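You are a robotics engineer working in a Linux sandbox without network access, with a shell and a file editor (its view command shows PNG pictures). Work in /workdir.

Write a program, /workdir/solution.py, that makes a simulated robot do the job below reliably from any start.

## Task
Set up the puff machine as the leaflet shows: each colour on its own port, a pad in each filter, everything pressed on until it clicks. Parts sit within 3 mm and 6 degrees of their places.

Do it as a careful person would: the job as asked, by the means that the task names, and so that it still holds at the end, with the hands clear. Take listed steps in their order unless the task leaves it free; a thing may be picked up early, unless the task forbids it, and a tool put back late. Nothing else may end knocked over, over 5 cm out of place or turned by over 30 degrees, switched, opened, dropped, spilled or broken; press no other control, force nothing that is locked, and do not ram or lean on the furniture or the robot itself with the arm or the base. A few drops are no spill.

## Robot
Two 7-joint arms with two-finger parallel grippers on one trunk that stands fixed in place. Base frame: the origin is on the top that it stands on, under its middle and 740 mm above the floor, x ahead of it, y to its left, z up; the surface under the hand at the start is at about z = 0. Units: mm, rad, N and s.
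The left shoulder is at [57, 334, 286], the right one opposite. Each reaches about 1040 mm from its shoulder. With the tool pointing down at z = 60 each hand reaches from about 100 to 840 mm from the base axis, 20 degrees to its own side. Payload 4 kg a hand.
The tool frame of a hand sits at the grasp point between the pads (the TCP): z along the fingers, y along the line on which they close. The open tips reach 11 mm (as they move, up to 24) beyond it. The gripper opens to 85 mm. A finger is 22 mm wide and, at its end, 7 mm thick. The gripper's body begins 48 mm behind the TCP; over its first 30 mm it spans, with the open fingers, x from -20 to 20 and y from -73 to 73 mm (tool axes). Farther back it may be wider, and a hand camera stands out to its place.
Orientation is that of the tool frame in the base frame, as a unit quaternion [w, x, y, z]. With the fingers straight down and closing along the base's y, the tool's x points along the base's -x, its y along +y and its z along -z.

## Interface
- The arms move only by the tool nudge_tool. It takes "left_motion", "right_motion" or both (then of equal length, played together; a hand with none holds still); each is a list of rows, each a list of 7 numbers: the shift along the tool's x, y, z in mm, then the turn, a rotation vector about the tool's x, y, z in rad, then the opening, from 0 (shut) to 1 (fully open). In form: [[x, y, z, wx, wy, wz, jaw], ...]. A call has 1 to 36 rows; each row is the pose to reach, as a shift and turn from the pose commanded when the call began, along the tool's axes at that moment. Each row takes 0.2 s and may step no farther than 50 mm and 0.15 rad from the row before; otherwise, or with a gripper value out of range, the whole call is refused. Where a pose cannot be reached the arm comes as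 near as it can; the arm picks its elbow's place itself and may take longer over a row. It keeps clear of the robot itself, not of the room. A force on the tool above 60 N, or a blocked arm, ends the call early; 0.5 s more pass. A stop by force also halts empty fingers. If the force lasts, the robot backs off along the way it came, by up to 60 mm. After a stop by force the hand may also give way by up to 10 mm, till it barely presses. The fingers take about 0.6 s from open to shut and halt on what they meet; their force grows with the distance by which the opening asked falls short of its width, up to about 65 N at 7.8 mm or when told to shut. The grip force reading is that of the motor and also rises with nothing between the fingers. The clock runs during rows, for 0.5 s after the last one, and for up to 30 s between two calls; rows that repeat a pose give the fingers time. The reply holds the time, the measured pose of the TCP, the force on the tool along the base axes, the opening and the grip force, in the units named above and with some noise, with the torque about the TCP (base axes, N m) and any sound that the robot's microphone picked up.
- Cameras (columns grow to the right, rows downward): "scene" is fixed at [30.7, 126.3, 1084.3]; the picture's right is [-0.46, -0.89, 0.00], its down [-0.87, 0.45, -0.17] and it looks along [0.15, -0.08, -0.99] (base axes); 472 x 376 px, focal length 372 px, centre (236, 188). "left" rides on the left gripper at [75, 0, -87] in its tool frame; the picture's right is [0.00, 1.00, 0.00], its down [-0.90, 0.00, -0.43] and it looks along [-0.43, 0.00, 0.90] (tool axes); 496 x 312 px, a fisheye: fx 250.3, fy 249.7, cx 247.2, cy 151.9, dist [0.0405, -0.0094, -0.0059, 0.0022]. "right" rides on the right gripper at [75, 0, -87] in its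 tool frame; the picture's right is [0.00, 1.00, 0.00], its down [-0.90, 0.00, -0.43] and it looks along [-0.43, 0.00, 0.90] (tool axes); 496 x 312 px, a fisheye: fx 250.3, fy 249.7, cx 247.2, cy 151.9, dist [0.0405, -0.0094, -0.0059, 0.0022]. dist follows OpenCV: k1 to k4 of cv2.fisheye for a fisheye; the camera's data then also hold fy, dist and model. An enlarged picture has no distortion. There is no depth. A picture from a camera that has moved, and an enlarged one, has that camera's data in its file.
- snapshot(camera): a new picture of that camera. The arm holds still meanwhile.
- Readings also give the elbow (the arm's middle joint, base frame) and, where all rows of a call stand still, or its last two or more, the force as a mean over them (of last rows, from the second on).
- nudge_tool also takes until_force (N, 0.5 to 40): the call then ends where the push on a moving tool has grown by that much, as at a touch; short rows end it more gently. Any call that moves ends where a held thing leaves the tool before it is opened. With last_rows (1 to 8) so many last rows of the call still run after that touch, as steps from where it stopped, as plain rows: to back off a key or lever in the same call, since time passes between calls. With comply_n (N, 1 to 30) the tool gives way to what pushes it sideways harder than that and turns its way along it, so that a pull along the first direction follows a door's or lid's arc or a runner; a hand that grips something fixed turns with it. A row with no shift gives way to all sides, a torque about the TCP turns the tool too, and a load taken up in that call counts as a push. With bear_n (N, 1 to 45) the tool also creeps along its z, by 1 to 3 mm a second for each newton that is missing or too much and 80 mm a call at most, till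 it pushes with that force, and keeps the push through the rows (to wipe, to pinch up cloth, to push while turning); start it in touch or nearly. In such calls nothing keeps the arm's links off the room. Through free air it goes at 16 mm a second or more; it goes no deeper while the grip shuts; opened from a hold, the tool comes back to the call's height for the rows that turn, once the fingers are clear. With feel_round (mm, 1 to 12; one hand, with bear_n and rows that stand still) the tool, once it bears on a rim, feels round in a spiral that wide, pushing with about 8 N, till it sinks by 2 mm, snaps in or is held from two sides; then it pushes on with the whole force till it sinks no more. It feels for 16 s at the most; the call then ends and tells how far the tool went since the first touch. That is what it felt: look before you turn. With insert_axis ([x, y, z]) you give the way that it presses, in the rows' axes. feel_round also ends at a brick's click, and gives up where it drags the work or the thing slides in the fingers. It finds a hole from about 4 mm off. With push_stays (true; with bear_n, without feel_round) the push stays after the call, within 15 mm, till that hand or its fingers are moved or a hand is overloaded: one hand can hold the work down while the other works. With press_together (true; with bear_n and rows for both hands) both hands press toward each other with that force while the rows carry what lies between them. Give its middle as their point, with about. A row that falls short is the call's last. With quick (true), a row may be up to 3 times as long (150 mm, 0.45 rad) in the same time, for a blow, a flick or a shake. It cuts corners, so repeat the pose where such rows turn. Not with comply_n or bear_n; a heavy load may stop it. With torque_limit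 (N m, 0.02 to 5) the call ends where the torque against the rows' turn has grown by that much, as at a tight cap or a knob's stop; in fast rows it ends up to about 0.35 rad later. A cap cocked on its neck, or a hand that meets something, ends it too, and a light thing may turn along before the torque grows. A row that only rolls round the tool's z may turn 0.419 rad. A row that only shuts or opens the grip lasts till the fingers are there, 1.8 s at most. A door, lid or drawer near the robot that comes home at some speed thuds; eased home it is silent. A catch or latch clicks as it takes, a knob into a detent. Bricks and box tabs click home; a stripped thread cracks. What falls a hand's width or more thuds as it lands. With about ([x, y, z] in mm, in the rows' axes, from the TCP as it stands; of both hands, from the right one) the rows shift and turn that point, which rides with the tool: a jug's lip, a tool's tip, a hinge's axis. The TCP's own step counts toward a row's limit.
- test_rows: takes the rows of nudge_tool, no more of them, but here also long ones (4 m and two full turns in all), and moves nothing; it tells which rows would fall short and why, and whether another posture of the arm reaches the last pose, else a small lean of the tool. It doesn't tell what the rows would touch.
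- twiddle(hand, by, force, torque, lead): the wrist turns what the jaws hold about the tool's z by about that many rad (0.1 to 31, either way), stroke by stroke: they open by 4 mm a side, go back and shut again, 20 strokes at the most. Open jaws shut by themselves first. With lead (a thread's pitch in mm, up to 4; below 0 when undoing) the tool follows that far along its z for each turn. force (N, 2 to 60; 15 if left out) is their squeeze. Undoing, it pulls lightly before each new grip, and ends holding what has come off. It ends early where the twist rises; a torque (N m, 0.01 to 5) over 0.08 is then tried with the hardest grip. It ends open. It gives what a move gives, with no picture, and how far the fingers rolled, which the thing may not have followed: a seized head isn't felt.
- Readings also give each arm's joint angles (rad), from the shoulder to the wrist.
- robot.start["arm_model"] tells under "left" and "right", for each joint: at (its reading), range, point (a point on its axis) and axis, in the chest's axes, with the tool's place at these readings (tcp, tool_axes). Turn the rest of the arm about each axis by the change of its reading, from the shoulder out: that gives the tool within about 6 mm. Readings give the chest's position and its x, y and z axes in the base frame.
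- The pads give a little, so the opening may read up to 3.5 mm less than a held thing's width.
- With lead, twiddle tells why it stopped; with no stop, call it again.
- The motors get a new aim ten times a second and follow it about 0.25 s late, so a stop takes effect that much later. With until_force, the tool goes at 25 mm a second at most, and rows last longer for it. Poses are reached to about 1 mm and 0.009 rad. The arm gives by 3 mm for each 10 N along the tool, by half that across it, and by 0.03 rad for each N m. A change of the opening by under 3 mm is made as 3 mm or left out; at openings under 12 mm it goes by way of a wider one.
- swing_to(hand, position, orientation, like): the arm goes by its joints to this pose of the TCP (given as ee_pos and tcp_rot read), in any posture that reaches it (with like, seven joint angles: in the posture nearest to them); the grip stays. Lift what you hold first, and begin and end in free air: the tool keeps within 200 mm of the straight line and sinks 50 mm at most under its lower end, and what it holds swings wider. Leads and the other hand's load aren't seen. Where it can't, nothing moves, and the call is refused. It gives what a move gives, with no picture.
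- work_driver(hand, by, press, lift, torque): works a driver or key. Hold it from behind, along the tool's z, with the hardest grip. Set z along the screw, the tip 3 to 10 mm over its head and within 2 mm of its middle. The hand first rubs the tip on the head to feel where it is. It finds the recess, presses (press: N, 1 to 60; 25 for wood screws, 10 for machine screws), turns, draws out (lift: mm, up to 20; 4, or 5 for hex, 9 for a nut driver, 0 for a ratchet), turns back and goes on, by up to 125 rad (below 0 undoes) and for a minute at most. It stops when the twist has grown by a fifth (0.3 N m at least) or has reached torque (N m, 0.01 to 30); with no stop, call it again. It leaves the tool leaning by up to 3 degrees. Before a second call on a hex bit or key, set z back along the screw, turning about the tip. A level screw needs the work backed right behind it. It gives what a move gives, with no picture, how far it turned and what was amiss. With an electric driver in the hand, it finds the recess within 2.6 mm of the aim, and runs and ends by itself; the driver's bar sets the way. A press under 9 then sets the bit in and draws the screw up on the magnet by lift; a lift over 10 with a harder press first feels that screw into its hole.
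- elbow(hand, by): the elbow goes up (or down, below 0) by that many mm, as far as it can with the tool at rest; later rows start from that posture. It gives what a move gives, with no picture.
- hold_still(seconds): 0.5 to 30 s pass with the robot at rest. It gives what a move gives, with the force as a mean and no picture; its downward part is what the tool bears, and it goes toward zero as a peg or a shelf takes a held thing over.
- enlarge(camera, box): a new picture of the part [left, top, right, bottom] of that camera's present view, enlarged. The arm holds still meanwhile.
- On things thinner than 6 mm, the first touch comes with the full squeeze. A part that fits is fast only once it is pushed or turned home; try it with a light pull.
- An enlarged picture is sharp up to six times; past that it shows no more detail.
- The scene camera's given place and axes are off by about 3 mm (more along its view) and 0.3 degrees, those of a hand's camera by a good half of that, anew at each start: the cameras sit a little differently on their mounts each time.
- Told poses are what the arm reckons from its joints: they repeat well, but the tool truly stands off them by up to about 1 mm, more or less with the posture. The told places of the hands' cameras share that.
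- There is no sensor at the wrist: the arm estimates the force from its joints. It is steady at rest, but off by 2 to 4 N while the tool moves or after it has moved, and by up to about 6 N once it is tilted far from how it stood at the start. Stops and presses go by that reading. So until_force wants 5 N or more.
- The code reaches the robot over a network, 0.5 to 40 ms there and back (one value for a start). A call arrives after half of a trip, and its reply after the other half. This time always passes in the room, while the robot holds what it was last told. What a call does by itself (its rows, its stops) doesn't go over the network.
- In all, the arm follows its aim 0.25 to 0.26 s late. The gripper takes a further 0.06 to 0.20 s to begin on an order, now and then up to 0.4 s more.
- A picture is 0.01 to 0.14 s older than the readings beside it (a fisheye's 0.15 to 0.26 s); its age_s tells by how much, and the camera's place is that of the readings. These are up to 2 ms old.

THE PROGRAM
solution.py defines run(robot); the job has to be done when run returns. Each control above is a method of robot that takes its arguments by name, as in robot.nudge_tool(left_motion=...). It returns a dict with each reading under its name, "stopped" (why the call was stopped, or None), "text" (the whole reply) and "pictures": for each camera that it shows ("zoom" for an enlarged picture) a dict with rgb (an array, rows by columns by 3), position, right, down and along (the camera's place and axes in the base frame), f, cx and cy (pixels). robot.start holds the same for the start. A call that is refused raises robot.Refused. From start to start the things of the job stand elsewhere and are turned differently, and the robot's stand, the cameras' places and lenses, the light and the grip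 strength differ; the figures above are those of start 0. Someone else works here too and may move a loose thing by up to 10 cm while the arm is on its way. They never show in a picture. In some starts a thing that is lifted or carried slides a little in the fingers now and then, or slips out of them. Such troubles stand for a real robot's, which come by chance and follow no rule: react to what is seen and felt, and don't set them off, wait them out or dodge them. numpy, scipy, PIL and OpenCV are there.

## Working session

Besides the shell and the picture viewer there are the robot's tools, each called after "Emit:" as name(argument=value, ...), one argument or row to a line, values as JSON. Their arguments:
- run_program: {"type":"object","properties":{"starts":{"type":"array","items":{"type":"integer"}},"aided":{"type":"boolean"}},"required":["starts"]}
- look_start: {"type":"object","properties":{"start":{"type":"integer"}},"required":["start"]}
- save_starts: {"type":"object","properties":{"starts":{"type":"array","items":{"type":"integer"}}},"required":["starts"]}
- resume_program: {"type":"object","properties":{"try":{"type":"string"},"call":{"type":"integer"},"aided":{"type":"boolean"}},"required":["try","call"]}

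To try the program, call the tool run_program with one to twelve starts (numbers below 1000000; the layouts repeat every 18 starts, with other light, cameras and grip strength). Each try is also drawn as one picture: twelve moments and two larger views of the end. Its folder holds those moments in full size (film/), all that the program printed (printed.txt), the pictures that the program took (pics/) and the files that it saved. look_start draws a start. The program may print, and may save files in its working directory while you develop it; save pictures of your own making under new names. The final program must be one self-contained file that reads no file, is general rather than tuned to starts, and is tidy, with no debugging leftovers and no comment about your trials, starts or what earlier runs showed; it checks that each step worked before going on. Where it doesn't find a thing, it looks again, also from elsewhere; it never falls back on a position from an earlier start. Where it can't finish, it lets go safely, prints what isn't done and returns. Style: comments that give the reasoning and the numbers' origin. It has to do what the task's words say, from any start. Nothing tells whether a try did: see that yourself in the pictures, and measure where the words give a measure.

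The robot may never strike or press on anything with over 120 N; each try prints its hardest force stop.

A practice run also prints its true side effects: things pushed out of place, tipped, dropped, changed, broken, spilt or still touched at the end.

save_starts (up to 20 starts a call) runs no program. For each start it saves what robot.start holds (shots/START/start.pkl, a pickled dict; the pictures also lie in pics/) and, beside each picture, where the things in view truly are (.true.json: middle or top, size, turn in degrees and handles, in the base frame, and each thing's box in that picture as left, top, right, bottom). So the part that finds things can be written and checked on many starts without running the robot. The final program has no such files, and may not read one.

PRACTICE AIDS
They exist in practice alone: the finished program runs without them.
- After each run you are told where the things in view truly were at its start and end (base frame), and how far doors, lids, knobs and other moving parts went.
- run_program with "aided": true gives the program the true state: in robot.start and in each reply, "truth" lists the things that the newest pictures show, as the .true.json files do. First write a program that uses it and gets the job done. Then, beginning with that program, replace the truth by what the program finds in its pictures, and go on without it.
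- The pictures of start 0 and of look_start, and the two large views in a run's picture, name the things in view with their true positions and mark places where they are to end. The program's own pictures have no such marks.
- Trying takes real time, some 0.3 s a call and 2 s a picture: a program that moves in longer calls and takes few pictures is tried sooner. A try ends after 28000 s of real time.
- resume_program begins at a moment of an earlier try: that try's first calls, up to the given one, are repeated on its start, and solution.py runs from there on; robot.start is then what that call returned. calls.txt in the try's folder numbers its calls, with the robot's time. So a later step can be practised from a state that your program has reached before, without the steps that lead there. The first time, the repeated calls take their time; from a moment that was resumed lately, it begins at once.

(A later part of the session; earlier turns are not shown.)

```bash
cd /workdir; ls runs/029_start7042 runs/029_start7042/film; cat runs/029_start7042/printed.txt; ls runs/029_start7042/pics | wc -l; tail -80 runs/029_start7042/calls.txt | cut -c1-200
```

```text
runs/029_start7042:
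calls.txt
film
film.png
pics
printed.txt
solution.py

runs/029_start7042/film:
00_0s.png
01_39s.png
02_64s.png
03_118s.png
04_174s.png
05_261s.png
06_324s.png
07_447s.png
08_626s.png
09_825s.png
10_920s.png
11_1026s.png
Trying again: there is nowhere to put the red seal down.
Trying again: there is nowhere to put the red seal down.
Trying again: the red seal is not to be seen.
Trying again: the red seal is not to be seen.
Trying again: the red seal is not to be seen.
Not done: the seal over the red port.
Not done: the e-cigarette over the red port.
238
500 929.5 s nudge_tool
501 930.9 s nudge_tool
502 935.4 s nudge_tool
503 936.1 s nudge_tool
504 937.5 s nudge_tool
505 938.2 s nudge_tool
506 939.0 s nudge_tool
507 939.7 s nudge_tool
508 940.5 s nudge_tool
509 941.2 s nudge_tool
510 942.0 s nudge_tool
511 942.7 s nudge_tool
512 943.5 s nudge_tool
513 944.2 s nudge_tool
514 944.9 s nudge_tool
515 945.7 s nudge_tool
516 946.4 s nudge_tool
517 948.0 s nudge_tool
518 949.1 s nudge_tool
519 950.1 s hold_still
520 950.2 s enlarge
521 951.5 s nudge_tool
522 956.3 s nudge_tool
523 958.6 s nudge_tool
524 959.6 s hold_still
525 959.7 s enlarge
526 964.4 s nudge_tool
527 967.8 s nudge_tool
528 968.6 s nudge_tool
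529 969.8 s nudge_tool
530 971.1 s nudge_tool
531 972.4 s nudge_tool
532 974.2 s nudge_tool
533 975.2 s hold_still
534 975.3 s enlarge
535 976.2 s nudge_tool
536 977.6 s nudge_tool
537 979.0 s nudge_tool
538 979.8 s nudge_tool
539 980.5 s nudge_tool
540 981.2 s nudge_tool
541 982.0 s nudge_tool
542 982.7 s nudge_tool
543 983.7 s nudge_tool
544 985.2 s nudge_tool
545 986.2 s hold_still
546 986.3 s enlarge
547 987.5 s nudge_tool
548 990.2 s nudge_tool
549 991.2 s hold_still
550 991.3 s enlarge
551 993.0 s nudge_tool
552 996.6 s nudge_tool
553 997.5 s nudge_tool
554 998.6 s nudge_tool
555 999.9 s nudge_tool
556 1001.1 s nudge_tool
557 1004.1 s nudge_tool
558 1005.1 s hold_still
559 1005.1 s enlarge
560 1006.0 s nudge_tool
561 1007.4 s nudge_tool
562 1008.8 s nudge_tool
563 1009.6 s nudge_tool
564 1010.3 s nudge_tool
565 1011.1 s nudge_tool
566 1011.8 s nudge_tool
567 1012.5 s nudge_tool
568 1013.3 s nudge_tool
569 1014.0 s nudge_tool
570 1014.8 s nudge_tool
571 1015.5 s nudge_tool
572 1016.9 s nudge_tool
573 1018.4 s nudge_tool
574 1019.5 s hold_still
575 1019.5 s enlarge
576 1020.8 s nudge_tool
577 1024.6 s nudge_tool
578 1025.7 s hold_still
579 1025.7 s enlarge
```

```bash
cd /workdir; sed -n 300,365p runs/029_start7042/calls.txt | tr '\n' ';'; echo; ls runs/029_start7042/pics | grep png | tr '\n' ' '; cat dev/montage.py dev/bare.py
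```

```text
300 508.0 s nudge_tool;301 509.1 s hold_still;302 509.1 s enlarge;303 514.8 s nudge_tool;304 515.8 s hold_still;305 515.9 s snapshot;306 519.7 s nudge_tool;307 520.8 s hold_still;308 520.8 s snapshot;309 526.3 s nudge_tool;310 529.5 s swing_to;311 530.6 s hold_still;312 530.6 s snapshot;313 532.4 s nudge_tool;314 536.9 s nudge_tool;315 541.5 s swing_to;316 545.0 s nudge_tool;317 546.0 s hold_still;318 546.1 s snapshot;319 549.2 s nudge_tool;320 552.4 s nudge_tool;321 553.4 s hold_still;322 553.4 s enlarge;323 562.2 s nudge_tool;324 563.2 s hold_still;325 563.2 s enlarge;326 570.4 s nudge_tool;327 571.4 s hold_still;328 571.4 s snapshot;329 575.7 s nudge_tool;330 576.7 s hold_still;331 576.8 s snapshot;332 579.7 s nudge_tool;333 582.6 s swing_to;334 583.3 s nudge_tool;335 584.3 s hold_still;336 584.4 s snapshot;337 590.8 s nudge_tool;338 593.5 s swing_to;339 595.6 s nudge_tool;340 596.7 s hold_still;341 596.7 s snapshot;342 601.9 s nudge_tool;343 605.6 s nudge_tool;344 606.7 s hold_still;345 606.7 s snapshot;346 614.0 s nudge_tool;347 617.3 s nudge_tool;348 618.3 s hold_still;349 618.4 s snapshot;350 622.9 s nudge_tool;351 623.9 s hold_still;352 624.0 s enlarge;353 625.8 s nudge_tool;354 626.9 s hold_still;355 626.9 s enlarge;356 629.3 s nudge_tool;357 630.3 s hold_still;358 630.4 s enlarge;359 633.3 s nudge_tool;360 634.4 s hold_still;361 634.4 s snapshot;362 640.0 s nudge_tool;363 642.9 s swing_to;364 644.0 s hold_still;365 644.0 s snapshot;
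000_left.png 000_right.png 000_scene.png 016_left.png 020_left.png 023_left.png 027_left.png 040_right.png 043_right.png 047_right.png 051_right.png 058_zoom.png 061_zoom.png 065_zoom.png 070_zoom.png 073_zoom.png 077_zoom.png 079_right.png 086_zoom.png 089_zoom.png 093_zoom.png 096_zoom.png 100_zoom.png 103_zoom.png 105_left.png 109_zoom.png 113_zoom.png 116_zoom.png 122_zoom.png 127_zoom.png 131_zoom.png 134_zoom.png 139_zoom.png 143_zoom.png 146_zoom.png 151_zoom.png 155_zoom.png 165_zoom.png 184_zoom.png 191_zoom.png 201_zoom.png 217_zoom.png 221_zoom.png 231_zoom.png 239_zoom.png 244_zoom.png 254_zoom.png 262_zoom.png 267_zoom.png 276_zoom.png 290_zoom.png 294_zoom.png 303_zoom.png 316_zoom.png 322_zoom.png 336_left.png 339_zoom.png 342_zoom.png 345_left.png 348_left.png 353_left.png 359_right.png 363_zoom.png 367_zoom.png 370_left.png 373_left.png 378_left.png 384_right.png 388_left.png 392_left.png 395_zoom.png 399_zoom.png 402_zoom.png 405_left.png 409_left.png 412_zoom.png 415_zoom.png 422_right.png 425_right.png 429_left.png 432_zoom.png 435_zoom.png 439_left.png 442_zoom.png 445_zoom.png 449_right.png 453_left.png 458_left.png 461_zoom.png 464_zoom.png 467_zoom.png 470_left.png 473_left.png 476_zoom.png 480_zoom.png 485_right.png 488_right.png 492_left.png 495_zoom.png 499_zoom.png 502_left.png 505_zoom.png 508_zoom.png 512_right.png 516_left.png 521_left.png 524_zoom.png 527_zoom.png 530_zoom.png 535_zoom.png 546_zoom.png 571_zoom.png 576_zoom.png 586_zoom.png 598_zoom.png 602_zoom.png 611_zoom.png 627_zoom.png 632_zoom.png # montage.py RUN cols size name...: the named pictures of a run side by side
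import sys,cv2,numpy as np,glob
run,cols,size=sys.argv[1],int(sys.argv[2]),int(sys.argv[3]); T=[]
for n in sys.argv[4:]:
    f=glob.glob(f'/workdir/runs/{run}/pics/{int(n):03d}_*.png')[0]; im=cv2.imread(f); s=size/max(im.shape[:2]); im=cv2.resize(im,None,fx=s,fy=s,interpolation=cv2.INTER_AREA)
    t=np.zeros((size,size,3),np.uint8); t[:im.shape[0],:im.shape[1]]=im; cv2.putText(t,n,(3,14),0,.5,(0,255,255),1); T.append(t)
T+=[0*T[0]]*(-len(T)%cols); cv2.imwrite('/tmp/a.png',np.vstack([np.hstack(T[i:i+cols]) for i in range(0,len(T),cols)]))
# views of a run without a log: bare_view(run,n,hand); the job comes from a logged run of the same layout
exec(open('/workdir/dev/state.py').read())
import json,glob
def bare_view(run,n,h,gap=66):
    f=glob.glob(f'/workdir/runs/{run}/pics/{n:03d}_*.png')[0]; p=json.load(open(f[:-3]+'json')); p={k:np.array(v) if isinstance(v,list) else v for k,v in p.items()}
    p['rgb']=cv2.imread(f)[...,::-1].copy(); ax=np.column_stack([p[k] for k in('right','down','along')])@CAMERA_AXES.T; ax=Rotation.from_matrix(ax); pos=p['position']-ax.as_matrix()@CAMERA
    x,y,z,w=ax.as_quat(); h.readings[h.side+'_ee_pos']=pos; h.readings[h.side+'_tcp_rot']=[w,x,y,z]; h.readings[h.side+'_finger_gap']=gap
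    return View(p,h,h.solids_in_own_view()+ROBOT_BASE)
def say(t): return t and f'{t} {t.middle.round(1)} axis {t.axis.round(2)} tilt {np.degrees(t.tilt):.0f} bottom {t.bottom:.1f} q{t.quality:.2f}'
```

View /workdir/runs/029_start7042/film.png

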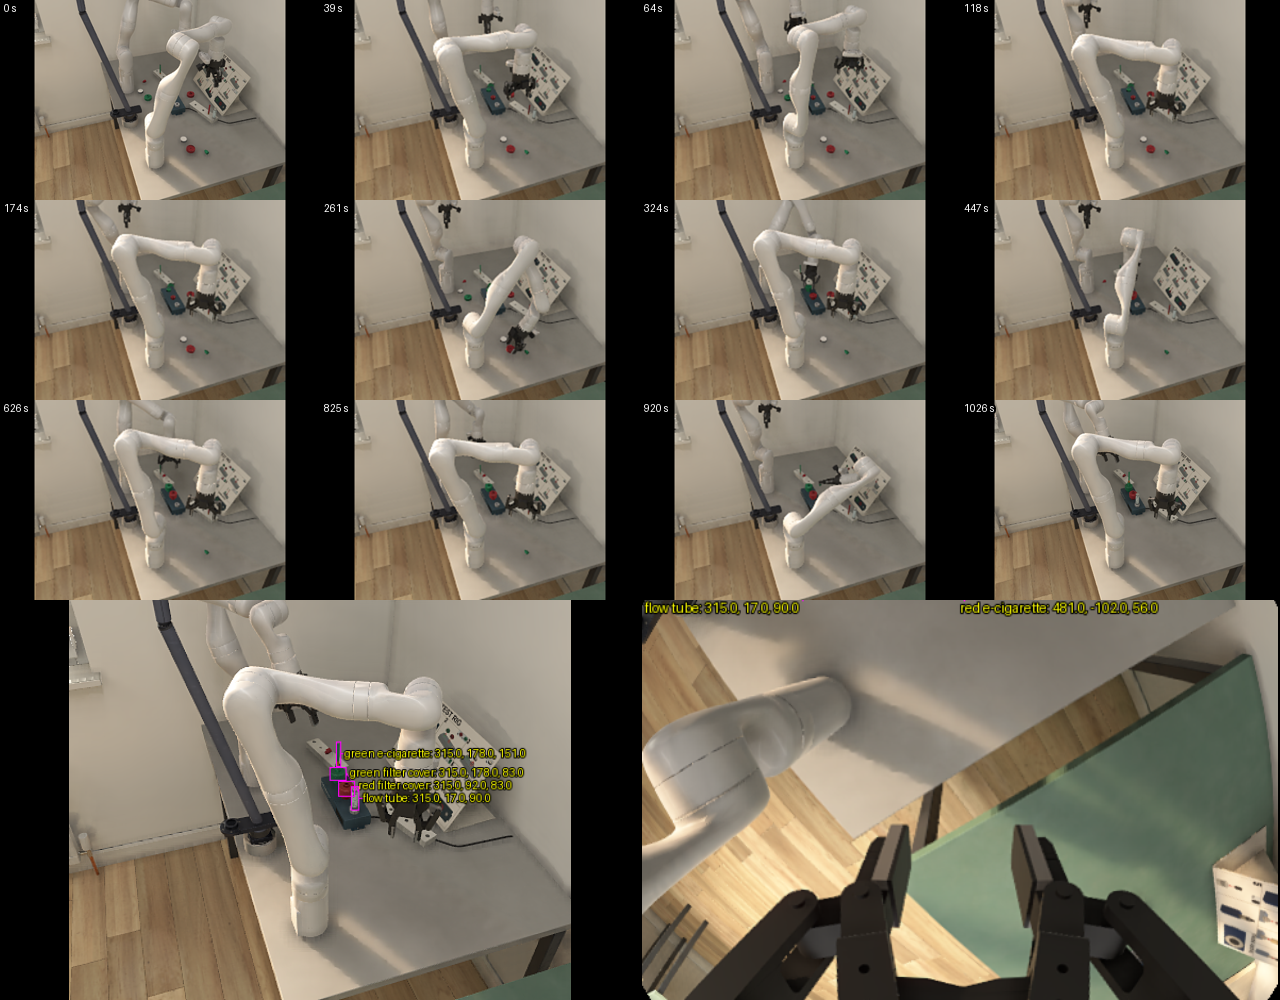

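```bash
cd /workdir; cat src/i_survey.py src/j_grips.py
```

```text
# ---------------------------------------------------------------- learning what is where

# The leaflet's steps in its order: the kind and the colour of the port that it goes over.
STEPS = [(kind, colour) for kind in ("cup", "pad", "cover", "seal", "e-cigarette") for colour in ("red", "green")]
STEPS.append(("flow tube", "white"))


def own_colour(kind, port_colour):
    return {"pad": "white", "flow tube": "glass"}.get(kind, port_colour)


class Survey(Scene):
    """Finds the fixtures and the parts, and finds again what has been moved or dropped."""

    def start_up(self):
        """Both hands straight up over the tallest thing (the leaflet, 265 mm), then to rest."""
        for hand in self.hands:
            position, axes = hand.pose
            hand.go(np.r_[position[:2], max(position[2], 385)], axes)
        for hand in sorted(self.hands, key=lambda hand: -hand.outward * hand.pose[0][1]):
            # A hand starts at its roll joint's limit, at either end of the range.
            position, axes = hand.pose
            roll = hand.angles[6]
            axes = axes @ about_z(-np.sign(roll) * max(abs(roll) - 1.6, 0))
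            if not hand.swing(position, axes):
                hand.go(position, axes)
            self.travel(hand, *hand.forward(self.rests[hand])[2:], make_room=False)

    def panorama(self, hand, station):
        """Four snapshots all round from one place; the camera slants, so they cover the table."""
        heading = np.arctan2(*(station - hand.shoulder)[1::-1])
        poses = [about_z(heading + (k + 0.5) * np.pi / 2) @ DOWN for k in range(4)]
        roll = hand.joints(*hand.pose)[0][6]
        views = []
        for axes in sorted(poses, key=lambda axes: -np.sign(roll) * hand.joints(station, axes)[0][6]):
            self.travel(hand, station, axes)
            views.append(self.snapshot(hand))
        return views

    @staticmethod
    def balance(hand, views):
        """Most of what the camera sees is the grey table, which gives its colour cast."""
        points = table_grid(10)[25:70, 50:130].copy()
        pixels = np.vstack([view.sample(view.picture["rgb"], points)[view.sample(view.free, points) > 0.99]
                            for view in views]) + 1.0
        hand.colour_cast = np.median(pixels / pixels.mean(axis=1, keepdims=True), axis=0)
        for view in views:
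            view.balance(hand.colour_cast)

    def find_fixtures(self):
        """Returns the snapshots that it took."""
        views, found = [], None
        for x, y in ((400, 170), (520, 60), (280, 100)):
            for hand in self.hands:
                views += self.panorama(hand, np.array([x, y * hand.outward, 400.0]))
                self.balance(hand, [view for view in views if view.hand is hand])
            found = find_machine(views)
            if found is None:
                continue
            machine, ports = found
            leaflet = find_leaflet(views, machine)
            self.fixtures = [machine] + ([leaflet] if leaflet else [])
            self.fixtures += find_blocks(views, self.fixtures)
            self.stacks = {colour: [Thing("port", colour, foot)] for colour, foot in ports.items()}
            if len(self.fixtures) == 4:
                break
        if not self.fixtures:
            raise Trouble("the machine was not found")
        self.table_axes = self.fixtures[0].axes[:, :2]
        known = np.vstack([fixture.corners() for fixture in self.fixtures] + [380 * EY, -380 * EY, 520 * EX])
        self.indoors = np.vstack([self.indoors, find_table(views, self.fixtures, known)])
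        return views

    def calibrate_cameras(self, views):
        """Also places the ports exactly, and the machine's body by them."""
        machine, ports = self.fixtures[0], [stack[0] for stack in self.stacks.values()]
        tops = np.array([port.at(14) for port in ports])
        found = {}
        for hand in self.hands[::-1]:
            space, poses = self.obstacles(hand), []
            # High enough to pass over e-cigarettes in the blocks, which aren't placed yet.
            for distance, rolls in ((235, (1, 4, 7, 10)), (370, (2, 8))):
                positions, axes, angles, costs = self.vantages(hand, tops.mean(axis=0), distance)
                for roll in rolls:
                    tried = {k: costs[k] + abs(k % 12 - roll) + self.crowding(space, hand, angles[k], FULL_GAP, False)
                             for k in range(len(costs))
                             if abs(k % 12 - roll) <= 1 and costs[k] < np.inf and positions[k][2] > 140}
                    k = min(tried, key=tried.get, default=None)
                    if k is not None and tried[k] < np.inf:
                        poses.append((angles[k][6], positions[k], axes[k]))
            if len(poses) < 3:
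                continue
            close, side = [], np.sign(hand.joints(*hand.pose)[0][6])
            for _, position, axes in sorted(poses, key=lambda pose: -side * pose[0]):
                self.travel(hand, position, axes)
                close.append(self.close_up(hand, tops, 26))
            found[hand] = np.array([port.foot for port in calibrate(hand, close, ports)])
            views.append(self.snapshot(hand))
        if not found:
            raise Trouble("no hand gets over the machine")
        feet = np.mean(list(found.values()), axis=0)
        for port, foot in zip(ports, feet):
            port.foot = foot
        for hand, own in found.items():
            hand.bias = (own - feet).mean(axis=0)
        for view in views:
            view.correct(view.hand.camera_error)
        # The ports stand on the body's middle line, the outer ones 35 mm from its ends.
        first, *_, last = sorted((port.foot for port in ports), key=lambda foot: foot @ machine.axes[:, 0])
        machine = Fixture("machine", [*(first + last)[:2] / 2, np.arctan2(*(last - first)[1::-1])])
        machine.size[0] = apart(first, last) / 2 + 35.5
        self.fixtures[0] = machine
        pale = [np.log(view.rgb.min(axis=2) + 4) for view in views]
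        self.fixtures = [Fixture("block", settle_outline(views, pale, old.place, block_outline, (3, 2, 2), 0.3)[0])
                         if old.kind == "block" else old for old in self.fixtures]

    def undone(self):
        return [(kind, port) for kind, port in STEPS if all(thing.kind != kind for thing in self.stacks.get(port, []))]

    def missing(self, colour):
        """The kinds of this colour of which not all are known."""
        held = [hand.load for hand in self.hands if hand.load]
        return [kind for kind in KINDS[colour] if (2 if kind == "pad" else 1) > sum(
            (thing.kind, thing.colour) == (kind, colour) for thing in self.things() + held)]

    def note(self, thing):
        """Takes a part in; a record of it at another place is out of date then."""
        same = [old for old in self.loose if (old.kind, old.colour) == (thing.kind, thing.colour)]
        if thing.kind not in self.missing(thing.colour):
            if not same:
                return
            self.loose.remove(min(same, key=lambda old: apart(old.middle, thing.middle)))
        self.loose.append(thing)
        self.indoors = np.vstack([self.indoors, thing.middle - thing.shape.radius, thing.middle + thing.shape.radius])

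    def in_block(self, thing):
        return thing.kind in RODS and thing.tilt < 0.1 and thing.bottom < 24 and any(
            fixture.kind == "block" and fixture.carries(thing.foot) for fixture in self.fixtures)

    def rested(self, thing, view, without=()):
        """The size in one picture gives the height to some 3 mm; what it rests on gives it exactly.

        Of poses that match about as well, the plainer one is taken: flat on a top, then leaning.
        """
        others = [other for other in self.things() if other not in without]
        blockers = Space(view.robot_solids + self.solids(without))

        def unpropped(pose):
            return blockers.distance(skin(pose.solids(), 5), 5).min() > 3

        options = []
        if thing.bottom > 4:
            afloat = polish(thing, view, blockers)
            options.append((-0.1 * unpropped(afloat), afloat))
        for floor in floors_under(thing.middle, view, others, self.fixtures):
            if thing.bottom - floor > 15 or (floor - thing.bottom > 15 and floor > 0):
                continue
            leaning = polish(fit(thing.lowered(floor, view), view, blockers, floor=floor), view, blockers, floor)
            stable = min(abs(np.degrees(leaning.tilt) - tilt) for tilt in RESTS[thing.kind]) < 6
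            options.append((0.04 if stable or not unpropped(leaning) else -0.06, leaning))
            if abs(leaning.axis[2]) > 0.9:
                options.append((0.12, fit(leaning.turned(EZ * leaning.axis[2]).lowered(floor, view), view, blockers,
                                          wobble=1e-4, floor=floor)))
            if abs(leaning.axis[2]) < 0.25:
                foot, top = view.at_height(view.project(leaning.ends), floor + thing.shape.radius)
                lying = thing.put((foot + top - thing.shape.length * unit(top - foot)) / 2, top - foot)
                options.append((0.12, fit(lying, view, blockers, floor=floor, square_to=EZ)))
        # No part lies inside a pad; what seems to, lies on it.
        pads = [other for other in others if other.kind == "pad"]
        best = max(options, key=lambda pair: pair[0] + pair[1].quality - 0.3 * any(
            apart(pad.middle, pair[1].middle) < 20 and pair[1].bottom < pad.middle[2] + 3 for pad in pads))[1]
        return best.turned(-best.axis) if best.kind == "pad" and best.axis[2] < 0 else best     # its faces are alike

    def unexplained(self, view, spot, colour, radius):
        """Where the picture shows the colour near the spot apart from the known things, the largest first."""
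        seen = sorted(blobs(view, colour, self.things(), self.fixtures), key=lambda blob: -blob[1])
        return [point for point, area in seen if apart(point, spot) < radius + np.sqrt(area) / 2]

    def take_in(self, view, spot, colour, radius):
        """Recognises the short parts of the colour that the picture shows near the spot."""
        tried = []
        for _ in range(4 * (colour != "glass")):
            near = [point for point in self.unexplained(view, spot, colour, radius)
                    if all(apart(point, before) > 4 for before in tried)]
            if not near:
                break
            tried.append(near[0])
            thing = recognise(view, near[0], colour, self.things(), self.fixtures)
            if thing and view.frames(thing.middle, 10):
                self.note(self.rested(thing, view))

    def take_in_rod(self, view, spot, colour, radius):
        """Places a missing slender part that the picture, just taken, may show near the spot.
        One picture hardly tells its slope toward the camera, so it is looked at from three sides."""
        kinds, near = set(self.missing(colour)) & set(RODS), self.unexplained(view, spot, colour, radius)
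        if not kinds or not near:
            return
        kind, sight = kinds.pop(), np.array([view.at_height(view.project(near[0]), height) for height in (5, 100)])
        views = [self.close_up(view.hand, sight, 65)]
        for _ in range(2):
            hand = self.approach(sight.mean(axis=0), 290, [each.eye for each in views] * 2, [view.hand])
            views.append(self.close_up(hand, sight, 65))
        thing = triangulate(kind, colour, views, near[0], self.things(), self.fixtures)
        if thing:
            floors = [0] + [fixture.top for fixture in self.fixtures if fixture.carries(thing.middle)]
            floor = RODS[kind] if self.in_block(thing) else min(floors, key=lambda floor: abs(thing.bottom - floor))
            self.note(thing.lowered(floor if abs(thing.bottom - floor) < 4 else None, view))

    def look_at_block(self, block, unlike=()):
        """Finds what stands in its holes; returns where the camera was."""
        holes = block.origin + np.outer(BLOCK_HOLES, block.axes[:, 0])
        # From its side, so that the things in it don't hide each other.
        ends = [block.origin + 300 * EZ + side * 140 * block.axes[:, 0] for side in (-1, 1)]
        hand = self.approach(block.origin + 50 * EZ, 330, [*ends, *unlike])
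        view = self.close_up(hand, np.vstack([holes + 24 * EZ, holes + 108 * EZ]), 22)
        for colour in KINDS:
            for kind in set(self.missing(colour)) & set(RODS):
                blockers = Space(view.robot_solids + self.solids())
                tried = [fit(Thing(kind, colour, hole + RODS[kind] * EZ), view, blockers, (4, 2.5, 1.5, 1, 0.8),
                             loose=(3, 3, 0.1), wobble=0.01) for hole in holes]
                painted = [thing for thing in tried if thing.quality > 0.4 and (colour not in PAINTS or np.median(tint(
                    view.sample(view.rgb, np.linspace(thing.at(35), thing.at(85), 9)[None]), colour)) > 0.15)]
                if painted:
                    self.note(max(painted, key=lambda thing: thing.quality))
        return view.eye

    def follow_up(self, views, colours, visited):
        """Goes to look closely at what the snapshots show of missing parts."""
        for colour in colours:
            while self.missing(colour):
                seen = [blob for view in views for blob in blobs(view, colour, self.things(), self.fixtures)]
                points = np.array([point for point, _ in seen])
                options = []
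                for point, area in seen:
                    eyes = [eye for old, old_colour, eye in visited if old_colour == colour and apart(old, point) < 25]
                    # A part lies still in all views; ghosts of tall or far things don't.
                    votes = min((np.linalg.norm(points - point, axis=1) < 15).sum(), 3)
                    reach = min(apart(point, hand.shoulder) for hand in self.hands)
                    if len(eyes) < 2 and reach < 1000 and point[0] > 0 and self.outdoors(point) < 200:
                        unlike_pad = abs(np.log(area / 950)) if colour == "white" else -np.log(area) / 8
                        options.append((3 * len(eyes) - votes + unlike_pad + self.outdoors(point) / 100, point, eyes))
                if not options or sum(old_colour == colour for _, old_colour, _ in visited) > 14:
                    break
                _, point, eyes = min(options, key=lambda option: option[0])
                visited.append((point, colour, point + 300 * EZ))
                try:
                    hand = self.approach(point, 290, eyes)
                except Trouble:
                    continue
                view = self.close_up(hand, point, 72)
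                visited[-1] = (point, colour, view.eye)
                for each in KINDS:
                    if self.missing(each):
                        self.take_in(view, point, each, 45)
                with contextlib.suppress(Trouble):
                    self.take_in_rod(view, point, colour, 70)
< truncated lines 259-337 >
...lowest: tuple       # how far down the fingers may reach and still clear the socket
    opening: float      # asked of the fingers: shut, but for the soft pad and the rubber seal
    gap: float          # what the fingers then read
    seat: float         # the foot's height over the table once it is fitted
    entry: float        # how far above that it meets its socket


GRIPS = {"cup": Grip(50, (13.6, 23.2), (9, 12.5, 5), 0, 49.5, 44.3, 12),
         "pad": Grip(40, (1, 13), (6.6,), 36, 40, 68, 5),
         "cover": Grip(52.5, (0, 17), (3,), 0, 52, 68.3, 5),
         "seal": Grip(19, (9, 25), (10.3,), 14, 16.5, 88.3, 9),
         "e-cigarette": Grip(9.4, (30, 104), (70,), 0, 9.5, 99.3, 14),
         "flow tube": Grip(21.8, (82, 92), (74,), 0, 21.5, 44.3, 12)}
# Tilts (degrees) at which a part may be left on the table, with their costs. Discs fall flat from
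# under 60; from the side they can be fitted, too, so that is the way round for one on its head.
PARKING = {"cup": {0: 0, 35: 1, 55: 2, 90: 4}, "pad": {0: 0, 25: 1, 50: 2},
           "cover": {0: 0, 25: 1, 50: 2, 90: 4, 148: 14}, "seal": {90: 0, 75: 2, 60: 4, 115: 4},
           "e-cigarette": {90: 0, 75: 2, 60: 4}, "flow tube": {90: 0, 75: 2, 60: 4}}
HOVER = 85.0        # from this far above, the camera sees past the fingers and what they hold


@dataclasses.dataclass
class Hold:
    """A part in the tool frame, with width, opening and gap as in a Grip."""
    part: Thing
    width: float
    opening: float
    gap: float
    cost: float = 0.0
    fitting: bool = True        # else it is only good for moving the part


def wall_holds(kind, colour, wall, lowests):
    """Across a stretch of its wall, the tool at all slants from along its axis to square to it."""
    grip, found = GRIPS[kind], {}
    tip, wall = tip_reach(grip.gap), np.arange(*wall, 0.25)
    body = Space(gripper(round(grip.gap))[1][4:])
    for degrees, lowest, headroom in itertools.product(range(-90, 91, 15), lowests, (None, 1.3, 6)):
        sin, cos = np.sin(np.radians(degrees)), np.cos(np.radians(degrees))
        axis, onward = np.array([sin, 0, -cos]), np.copysign(1, sin) * np.array([cos, 0, sin])
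        # How far the tips' middle goes past the axis: on a lying part their corner stays off the table.
        past = np.arange(min(grip.width / 2 - headroom - 11 * cos, 14) if headroom and degrees else 14, -12, -0.5)
        feet = tip * EZ - np.outer(past, onward) - (lowest + 11 * abs(sin)) * axis
        x, _, z = np.moveaxis(feet[:, None] + np.outer(wall, axis), -1, 0)
        # The length of wall on the 22 by 37 mm pads; near their edges it counts for less.
        contact = 0.25 * (np.clip(np.minimum(tip - z, 11 - np.abs(x)) / 4, 0, 1) * (tip - z < 37)).sum(axis=1)
        k = np.argmax(np.minimum(contact, 15) - 0.01 * np.abs(x.mean(axis=1)))
        part = Thing(kind, colour, feet[k], axis)
        if contact[k] > 2 and body.distance(skin(part.solids(), 5), 5).min() > 2:
            cost = 10 / min(contact[k], 15) + (degrees / 60) ** 2 + 0.3 * lowests.index(lowest) + 0.4 * (degrees != 0)
            cost += 2 * (degrees < -45)     # the camera would be too low to see into the socket
            # Slanted the other way, a long part would point at the camera and could not be measured.
            fitting = kind not in RODS or -60 <= degrees <= 0
            found[degrees, lowest, round(past[k])] = Hold(part, grip.width, grip.opening, grip.gap, cost, fitting)
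    return list(found.values())


def pinches(kind, colour):
    """From above on a part that lies on its side: by its ends or, the small seal, askew."""
    grip, found = GRIPS[kind], []
    ways = [(EY, 0), (-EY, 0)]
    if kind == "seal":
        ways += [(about_y(lean) @ level(k * np.pi / 8), 1 + abs(lean))
                 for k in range(16) if k % 4 for lean in (0, -0.4, 0.4)]
    for (axis, cost), aside, depth in itertools.product(ways, (0, -6, 6), (0.8, 0.5, 0.27)):
        part, depth = Thing(kind, colour, np.zeros(3), axis), depth * grip.width / 2
        across = np.vstack(part.hulls(part.shape.drums))[:, 1]
        width = np.ptp(across)
        part.foot = (aside, -across.min() - width / 2, tip_reach(width) - depth) - part.middle * (1, 0, 1)
        found.append(Hold(part, width, max(width - 1.2 * (grip.width - grip.opening), 0), width - grip.width + grip.gap,
                          2.5 + cost + abs(aside) / 6 + 8 / depth, False))
    return found


@functools.lru_cache(maxsize=None)
def holds(kind, colour):
    """All ways to hold a part, best first."""
    grip, length = GRIPS[kind], SHAPES[kind].length
    found = wall_holds(kind, colour, grip.wall, grip.lowest)
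    # A part may have fallen on its head, or lie so that the usual place to hold it isn't free.
    low, high = length - grip.wall[1], length - grip.wall[0]
    for hold in wall_holds(kind, colour, (low, high), list(np.arange(max(low - 3, 2), high - 5, 33))):
        upended = hold.part.turned(-hold.part.axis)
        found.append(dataclasses.replace(hold, part=upended, cost=hold.cost + 1, fitting=False))
    if kind not in RODS:
        found += pinches(kind, colour)
    return sorted(found, key=lambda hold: hold.cost)


@dataclasses.dataclass
class Stance:
    """A hand's pose for taking or leaving a part, with the opening that there is room for."""
    cost: float
    hand: Hand
    hold: Hold
    position: np.ndarray
    axes: np.ndarray
    opening: float

    def raised(self, height):
        """On the way in and out: as near to upright as the fingers' planes allow."""
        return self.position + height * unit(EZ - self.axes[2, 1] * self.axes[:, 1]), self.axes


class Planner(Survey):
    """Chooses hand, hold and turn so that there is room both where a part lies and where it goes."""

    def seat(self, kind, port):
        """The part as it will sit over the port of that colour."""
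        return Thing(kind, own_colour(kind, port), np.r_[self.stacks[port][0].foot[:2], GRIPS[kind].seat])

    def stance(self, space, hand, hold, thing, most=np.inf, inertia=0.0):
        """The best turn about the thing's axis for a hold, or None if all cost more than most."""
        axes = frame_of(thing.axis) @ about_z(np.arange(72) * np.pi / 36) @ frame_of(hold.part.axis).T
        positions = thing.foot - axes @ hold.part.foot
        ups = unit(EZ - axes[:, 2, 1:2] * axes[:, :, 1])
        angles, costs = hand.joints(positions, axes)
        lean, roll = np.arccos(np.clip(-axes[:, 2, 2], -1, 1)), np.abs(axes[:, 2, 1])
        costs = (costs + 0.5 * hand.joints(positions + HOVER * ups, axes)[1] + (lean / 1.1) ** 2 + 2 * roll
                 + inertia * np.abs(angles - hand.joints(*hand.pose)[0]).max(axis=1))
        for failed in self.failed_stances:
            alike = np.minimum(np.abs(axes[:, :, 1] @ failed.axes[:, 1]), axes[:, :, 2] @ failed.axes[:, 2])
            near = np.linalg.norm(positions - failed.position, axis=1) < 35
            costs += near * (2 * (alike > 0.95) + (failed.hand is hand))
        tips = positions[:, 2] + (axes[:, 2] @ gripper_skin(round(hold.gap))[0].T).min(axis=1)
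        costs[(tips < 0.5) | (roll > 0.7)] = np.inf
        best = None
        for k in np.argsort(costs):
            if costs[k] >= most:
                break
            shut = costs[k] + self.crowding(space, hand, angles[k], hold.gap) / 2
            for room, penalty in ((16, 0), (10, 0.7), (6, 2), (3.5, 5)):
                if shut + penalty >= most:
                    break
                cost = shut + penalty + self.crowding(space, hand, angles[k], hold.width + room) / 2
                if cost < most and roll[k] > 0.05:      # a slanted way in is not clear by itself
                    higher = hand.joints(positions[k] + 25 * ups[k], axes[k])[0]
                    cost += self.crowding(space, hand, higher, hold.width + room) / 2
                if cost < most:
                    most, best = cost, Stance(cost, hand, hold, positions[k], axes[k], hold.width + room)
        return best

    def buried(self, thing, without):
        """Whether another loose part lies on or over this one."""
        own, points = Space(thing.solids()), skin(thing.solids(), 5)
        for other in self.loose:
            if other not in (thing, *without) and apart(other.middle, thing.middle) < 100:
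                space = Space(other.solids())
                now, *lifted = (space.distance(points + rise * EZ, 5).min() for rise in (0, 6, 12, 20))
                under_it = np.linspace(other.middle, other.middle * (1, 1, 0), 20)
                if min(lifted) < min(now - 1, -2) or (
                        other.middle[2] > thing.middle[2] and own.distance(under_it, 5).min() < 0):
                    return True
        return False

    def plan(self, thing, port=None, without=(), hands=None):
        """The stance for taking the thing, or None, so that it can then be fitted over that port
        or, with no port, be left on a bare spot."""
        if self.buried(thing, without):
            return None
        best, most, without = None, np.inf, [thing, *without]
        goals = [(0, self.seat(thing.kind, port))] if port else self.parking_places(thing, 1, 4)
        # The holds are made to clear the stack that the part goes on.
        spaces = {hand: (self.obstacles(hand, without), self.obstacles(hand, without + self.stacks.get(port, [])))
                  for hand in hands or self.hands}
        for hold, hand in itertools.product(holds(thing.kind, thing.colour), spaces):
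            if hold.cost >= most:
                break
            if port and not hold.fitting:
                continue
            taking = self.stance(spaces[hand][0], hand, hold, thing, most - hold.cost, inertia=0.25)
            for penalty, goal in goals if taking else ():
                so_far = hold.cost + taking.cost + penalty
                leaving = self.stance(spaces[hand][1], hand, hold, goal, most - so_far) if so_far < most else None
                if leaving:
                    most = so_far + leaving.cost
                    best = dataclasses.replace(taking, cost=most)
        return best

    def pushing_stance(self, thing, way):
        """Shut fingers just over the table behind a part, with room to go that way; or None."""
        ahead, points = unit(way), skin(thing.solids(), 3)
        side, rear = np.cross(EZ, ahead), min(thing.ends, key=lambda end: end @ ahead)
        if any(apart(rear - 12 * ahead, spot) < 25 for spot in self.failed_pushes):
            return None
        best, most = None, np.inf
        for hand in self.hands:
            space = self.obstacles(hand, [thing])
            for lean, pitch, aside, sign in itertools.product((0, 0.18, -0.18, 0.4, -0.4), (0, 0.4, -0.4),
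                                                              (0, 4, -4, 8, -8), (1, -1)):
                # The back of a finger does the pushing: the hand is narrowest across that.
                axes = turn(lean * ahead + pitch * side) @ np.column_stack([sign * side, sign * ahead, -EZ])
                fingers = gripper_skin(0)[0] @ axes.T
                position = np.r_[(rear + aside * side)[:2], thing.middle[2]]
                position += axes[:, 2] * (1.5 - position[2] - fingers[:, 2].min()) / axes[2, 2]
                fingers = fingers[(position + fingers)[:, 2] < points[:, 2].max() + 5]
                position += ahead * ((points @ ahead).min() - 4 - ((position + fingers) @ ahead).max())
                caught = Space(moved(gripper(0)[0], position + 14 * ahead, axes)).distance(points, 5).min() < -2
                angles, costs = hand.joints(np.linspace(position, position + way, 6), np.tile(axes, (6, 1, 1)))
                cost = so_far = costs.max() + 3 * np.hypot(lean, pitch) + abs(aside) / 5 if caught else np.inf
                for each in angles:
                    if cost < most:
                        cost = max(cost, so_far + self.crowding(space, hand, each, 0))
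                if cost < most:
                    most, best = cost, Stance(cost, hand, None, position, axes, 0)
        return best

    def plan_push(self, thing):
        """The shortest push over the table to where a part can be taken: (stance, way), or None."""
        points, others = skin(thing.solids(), 4), Space(ROBOT_BASE + self.solids([thing]))
        wall = min(self.fixtures, key=lambda fixture: Space(fixture.solids()).distance(points, 100).min())
        grazing = min(others.distance(points, 5).min(), 2) - 1
        directions = [level(wall.place[2] + k * np.pi / 12) for k in range(24 * (thing.bottom < 5))]
        if thing.kind in RODS:      # pushed any other way than lengthwise, it would only swivel
            directions = [direction for direction in directions if abs(direction @ thing.axis) > 0.95]
        for length in (35, 70, 110, 160, 220):
            options = []
            for direction in directions:
                path = np.linspace(0, length, length // 5)[:, None] * direction
                if self.outdoors(thing.middle + path[-1], 60) == 0 and all(
                        others.distance(points + step, 5).min() > grazing for step in path):
                    options.append((self.pushing_stance(thing, path[-1]), path[-1]))
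            options = sorted((option for option in options if option[0]), key=lambda option: option[0].cost)
            for stance, way in options:
                # With 12 mm to spare, since it may stray from the line.
                if all(self.plan(thing.put(thing.foot + way - short * unit(way), thing.axis), None, [thing])
                       for short in (12, 0)):
                    return stance, way
            directions = [unit(way) for _, way in options]
        return None

    def parking_places(self, part, spots, headings):
        """Poses in which the part may be left on so many bare spots, each with a cost."""
        places = []
        for spot, (tilt, penalty) in itertools.product(self.free_spots()[:spots], PARKING[part.kind].items()):
            for heading in np.arange(headings if tilt else 1) * 2 * np.pi / headings:
                axis = np.cos(np.radians(tilt)) * EZ + np.sin(np.radians(tilt)) * level(heading)
                foot = (spot - axis * part.shape.length / 2) * (1, 1, 0) - part.shape.lowest(axis) * EZ
                places.append((penalty, part.put(foot, axis)))
        return places

    def free_spots(self):
        """Bare places on the table, the roomiest and nearest to the middle first."""
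        points = table_grid(25).reshape(-1, 3)
        points = points[(self.outdoors(points, 70) == 0) & (points[:, 0] > 150)]
        room = Space(ROBOT_BASE + self.solids()).distance(points + 15 * EZ, 130)
        costs = -room + 0.15 * np.linalg.norm(points - (430, 0, 0), axis=1)
        spots = []
        for k in np.argsort(costs):
            if room[k] > 45 and all(apart(points[k], spot) > 70 for spot in spots):
                spots.append(points[k])
        return spots[:8]
```

```bash
cd /workdir; python dev/montage.py 029_start7042 4 330 290 294 303 316 322 336 339 342 345 348 353 359; sed -n 255,327p src/i_survey.py; sed -n 255,300p runs/029_start7042/calls.txt | tr '\n' ';'
```

```text
                    if self.missing(each):
                        self.take_in(view, point, each, 45)
                with contextlib.suppress(Trouble):
                    self.take_in_rod(view, point, colour, 70)

    def survey(self):
        """Takes stock of everything on the table before anything is touched."""
        self.start_up()
        views = self.find_fixtures()
        self.choose_rests()
        self.calibrate_cameras(views)
        for block in self.fixtures:
            if block.kind == "block":
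                self.look_at_block(block)
        self.follow_up(views, KINDS, [])
        self.choose_rests()

    def follow_block(self, block):
        """Looks where the block stands now, in case someone has moved it; returns its record."""
        view = self.snapshot(self.approach(block.origin, 400))
        others = [fixture for fixture in self.fixtures if fixture is not block]
        for seen in find_blocks([view], others):
            if 6 < apart(seen.origin, block.origin) < 130 and view.frames(seen.corners() + seen.top * EZ).all():
                self.loose = [thing for thing in self.loose if not block.carries(thing.foot)]
                self.fixtures = others + [seen]
                return seen
        return block

    def look_at_stack(self, port, rod_colour=None):
        """Checks that what lies loose in its cup is still there, and finds what has fallen onto it."""
        stack = self.stacks[port]
        top = stack[-1].at(stack[-1].shape.length)
        view = self.close_up(self.approach(top, 230), top, 70)
        if stack[-1].kind == "pad" and colour_share(stack[-1], view, Space(view.robot_solids)) < 0.2:
            self.last_seen["pad"] = stack.pop().middle
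        spot = view.at_height(view.project(top), 14)
        for colour in KINDS:
            if colour in PAINTS or self.missing(colour):
                self.take_in(view, spot, colour, 60)
        if rod_colour:
            self.take_in_rod(view, spot, rod_colour, 70)

    def search(self, kind, colour, near=None):
        """Looks for a missing part: where it was last, then in the blocks, then all over the table."""
        machine, visited, eyes = self.fixtures[0], [], []

        def look_round(spot):
            view = self.snapshot(self.approach(spot, 400, eyes[-1:]))
            eyes.append(view.eye)
            self.follow_up([view], [colour], visited)

        def look_in(block):
            block = self.follow_block(block)
            eye = self.look_at_block(block)
            if kind in self.missing(colour):
                self.look_at_block(block, [eye])

        def look_on(port):
            self.look_at_stack(port, colour)

        blocks = [block for block in self.fixtures if block.kind == "block" and kind in RODS]
        looks = [(look_in, block) for block in blocks]
        if near is not None:
            first = [look for look in looks if look[1].carries(near)]
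            first += [(look_on, port) for port, stack in self.stacks.items() if apart(stack[0].foot, near) < 40]
            looks = first + [(look_round, near * (1, 1, 0))] * 2 + [look for look in looks if look not in first]
        looks += [(look_round, machine.origin + machine.axes @ (x, y, 0))
                  for x in (0, -280, 280, -520, 520) for y in (-130, 130)]
        looks += [(look_on, port) for port in self.stacks]
        for look, where in looks:
            if kind in self.missing(colour):
                with contextlib.suppress(Trouble):      # what one place doesn't show, the next may
                    look(where)
255 431.7 s nudge_tool;256 432.8 s hold_still;257 432.8 s enlarge;258 435.2 s nudge_tool;259 438.6 s nudge_tool;260 439.5 s nudge_tool;261 441.1 s nudge_tool;262 442.5 s nudge_tool;263 443.6 s nudge_tool;264 445.0 s nudge_tool;265 446.0 s hold_still;266 446.1 s enlarge;267 447.4 s nudge_tool;268 448.7 s nudge_tool;269 449.8 s nudge_tool;270 450.5 s nudge_tool;271 451.2 s nudge_tool;272 452.0 s nudge_tool;273 452.7 s nudge_tool;274 453.5 s nudge_tool;275 455.0 s nudge_tool;276 456.6 s nudge_tool;277 457.6 s hold_still;278 457.6 s enlarge;279 459.9 s nudge_tool;280 464.6 s nudge_tool;281 470.8 s swing_to;282 471.8 s hold_still;283 471.8 s enlarge;284 473.9 s nudge_tool;285 477.3 s nudge_tool;286 478.2 s nudge_tool;287 479.4 s nudge_tool;288 480.7 s nudge_tool;289 481.8 s nudge_tool;290 484.0 s nudge_tool;291 485.2 s nudge_tool;292 491.0 s nudge_tool;293 493.9 s swing_to;294 495.9 s nudge_tool;295 496.9 s hold_still;296 497.0 s snapshot;297 498.9 s nudge_tool;298 500.0 s hold_still;299 500.0 s enlarge;300 508.0 s nudge_tool;
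```

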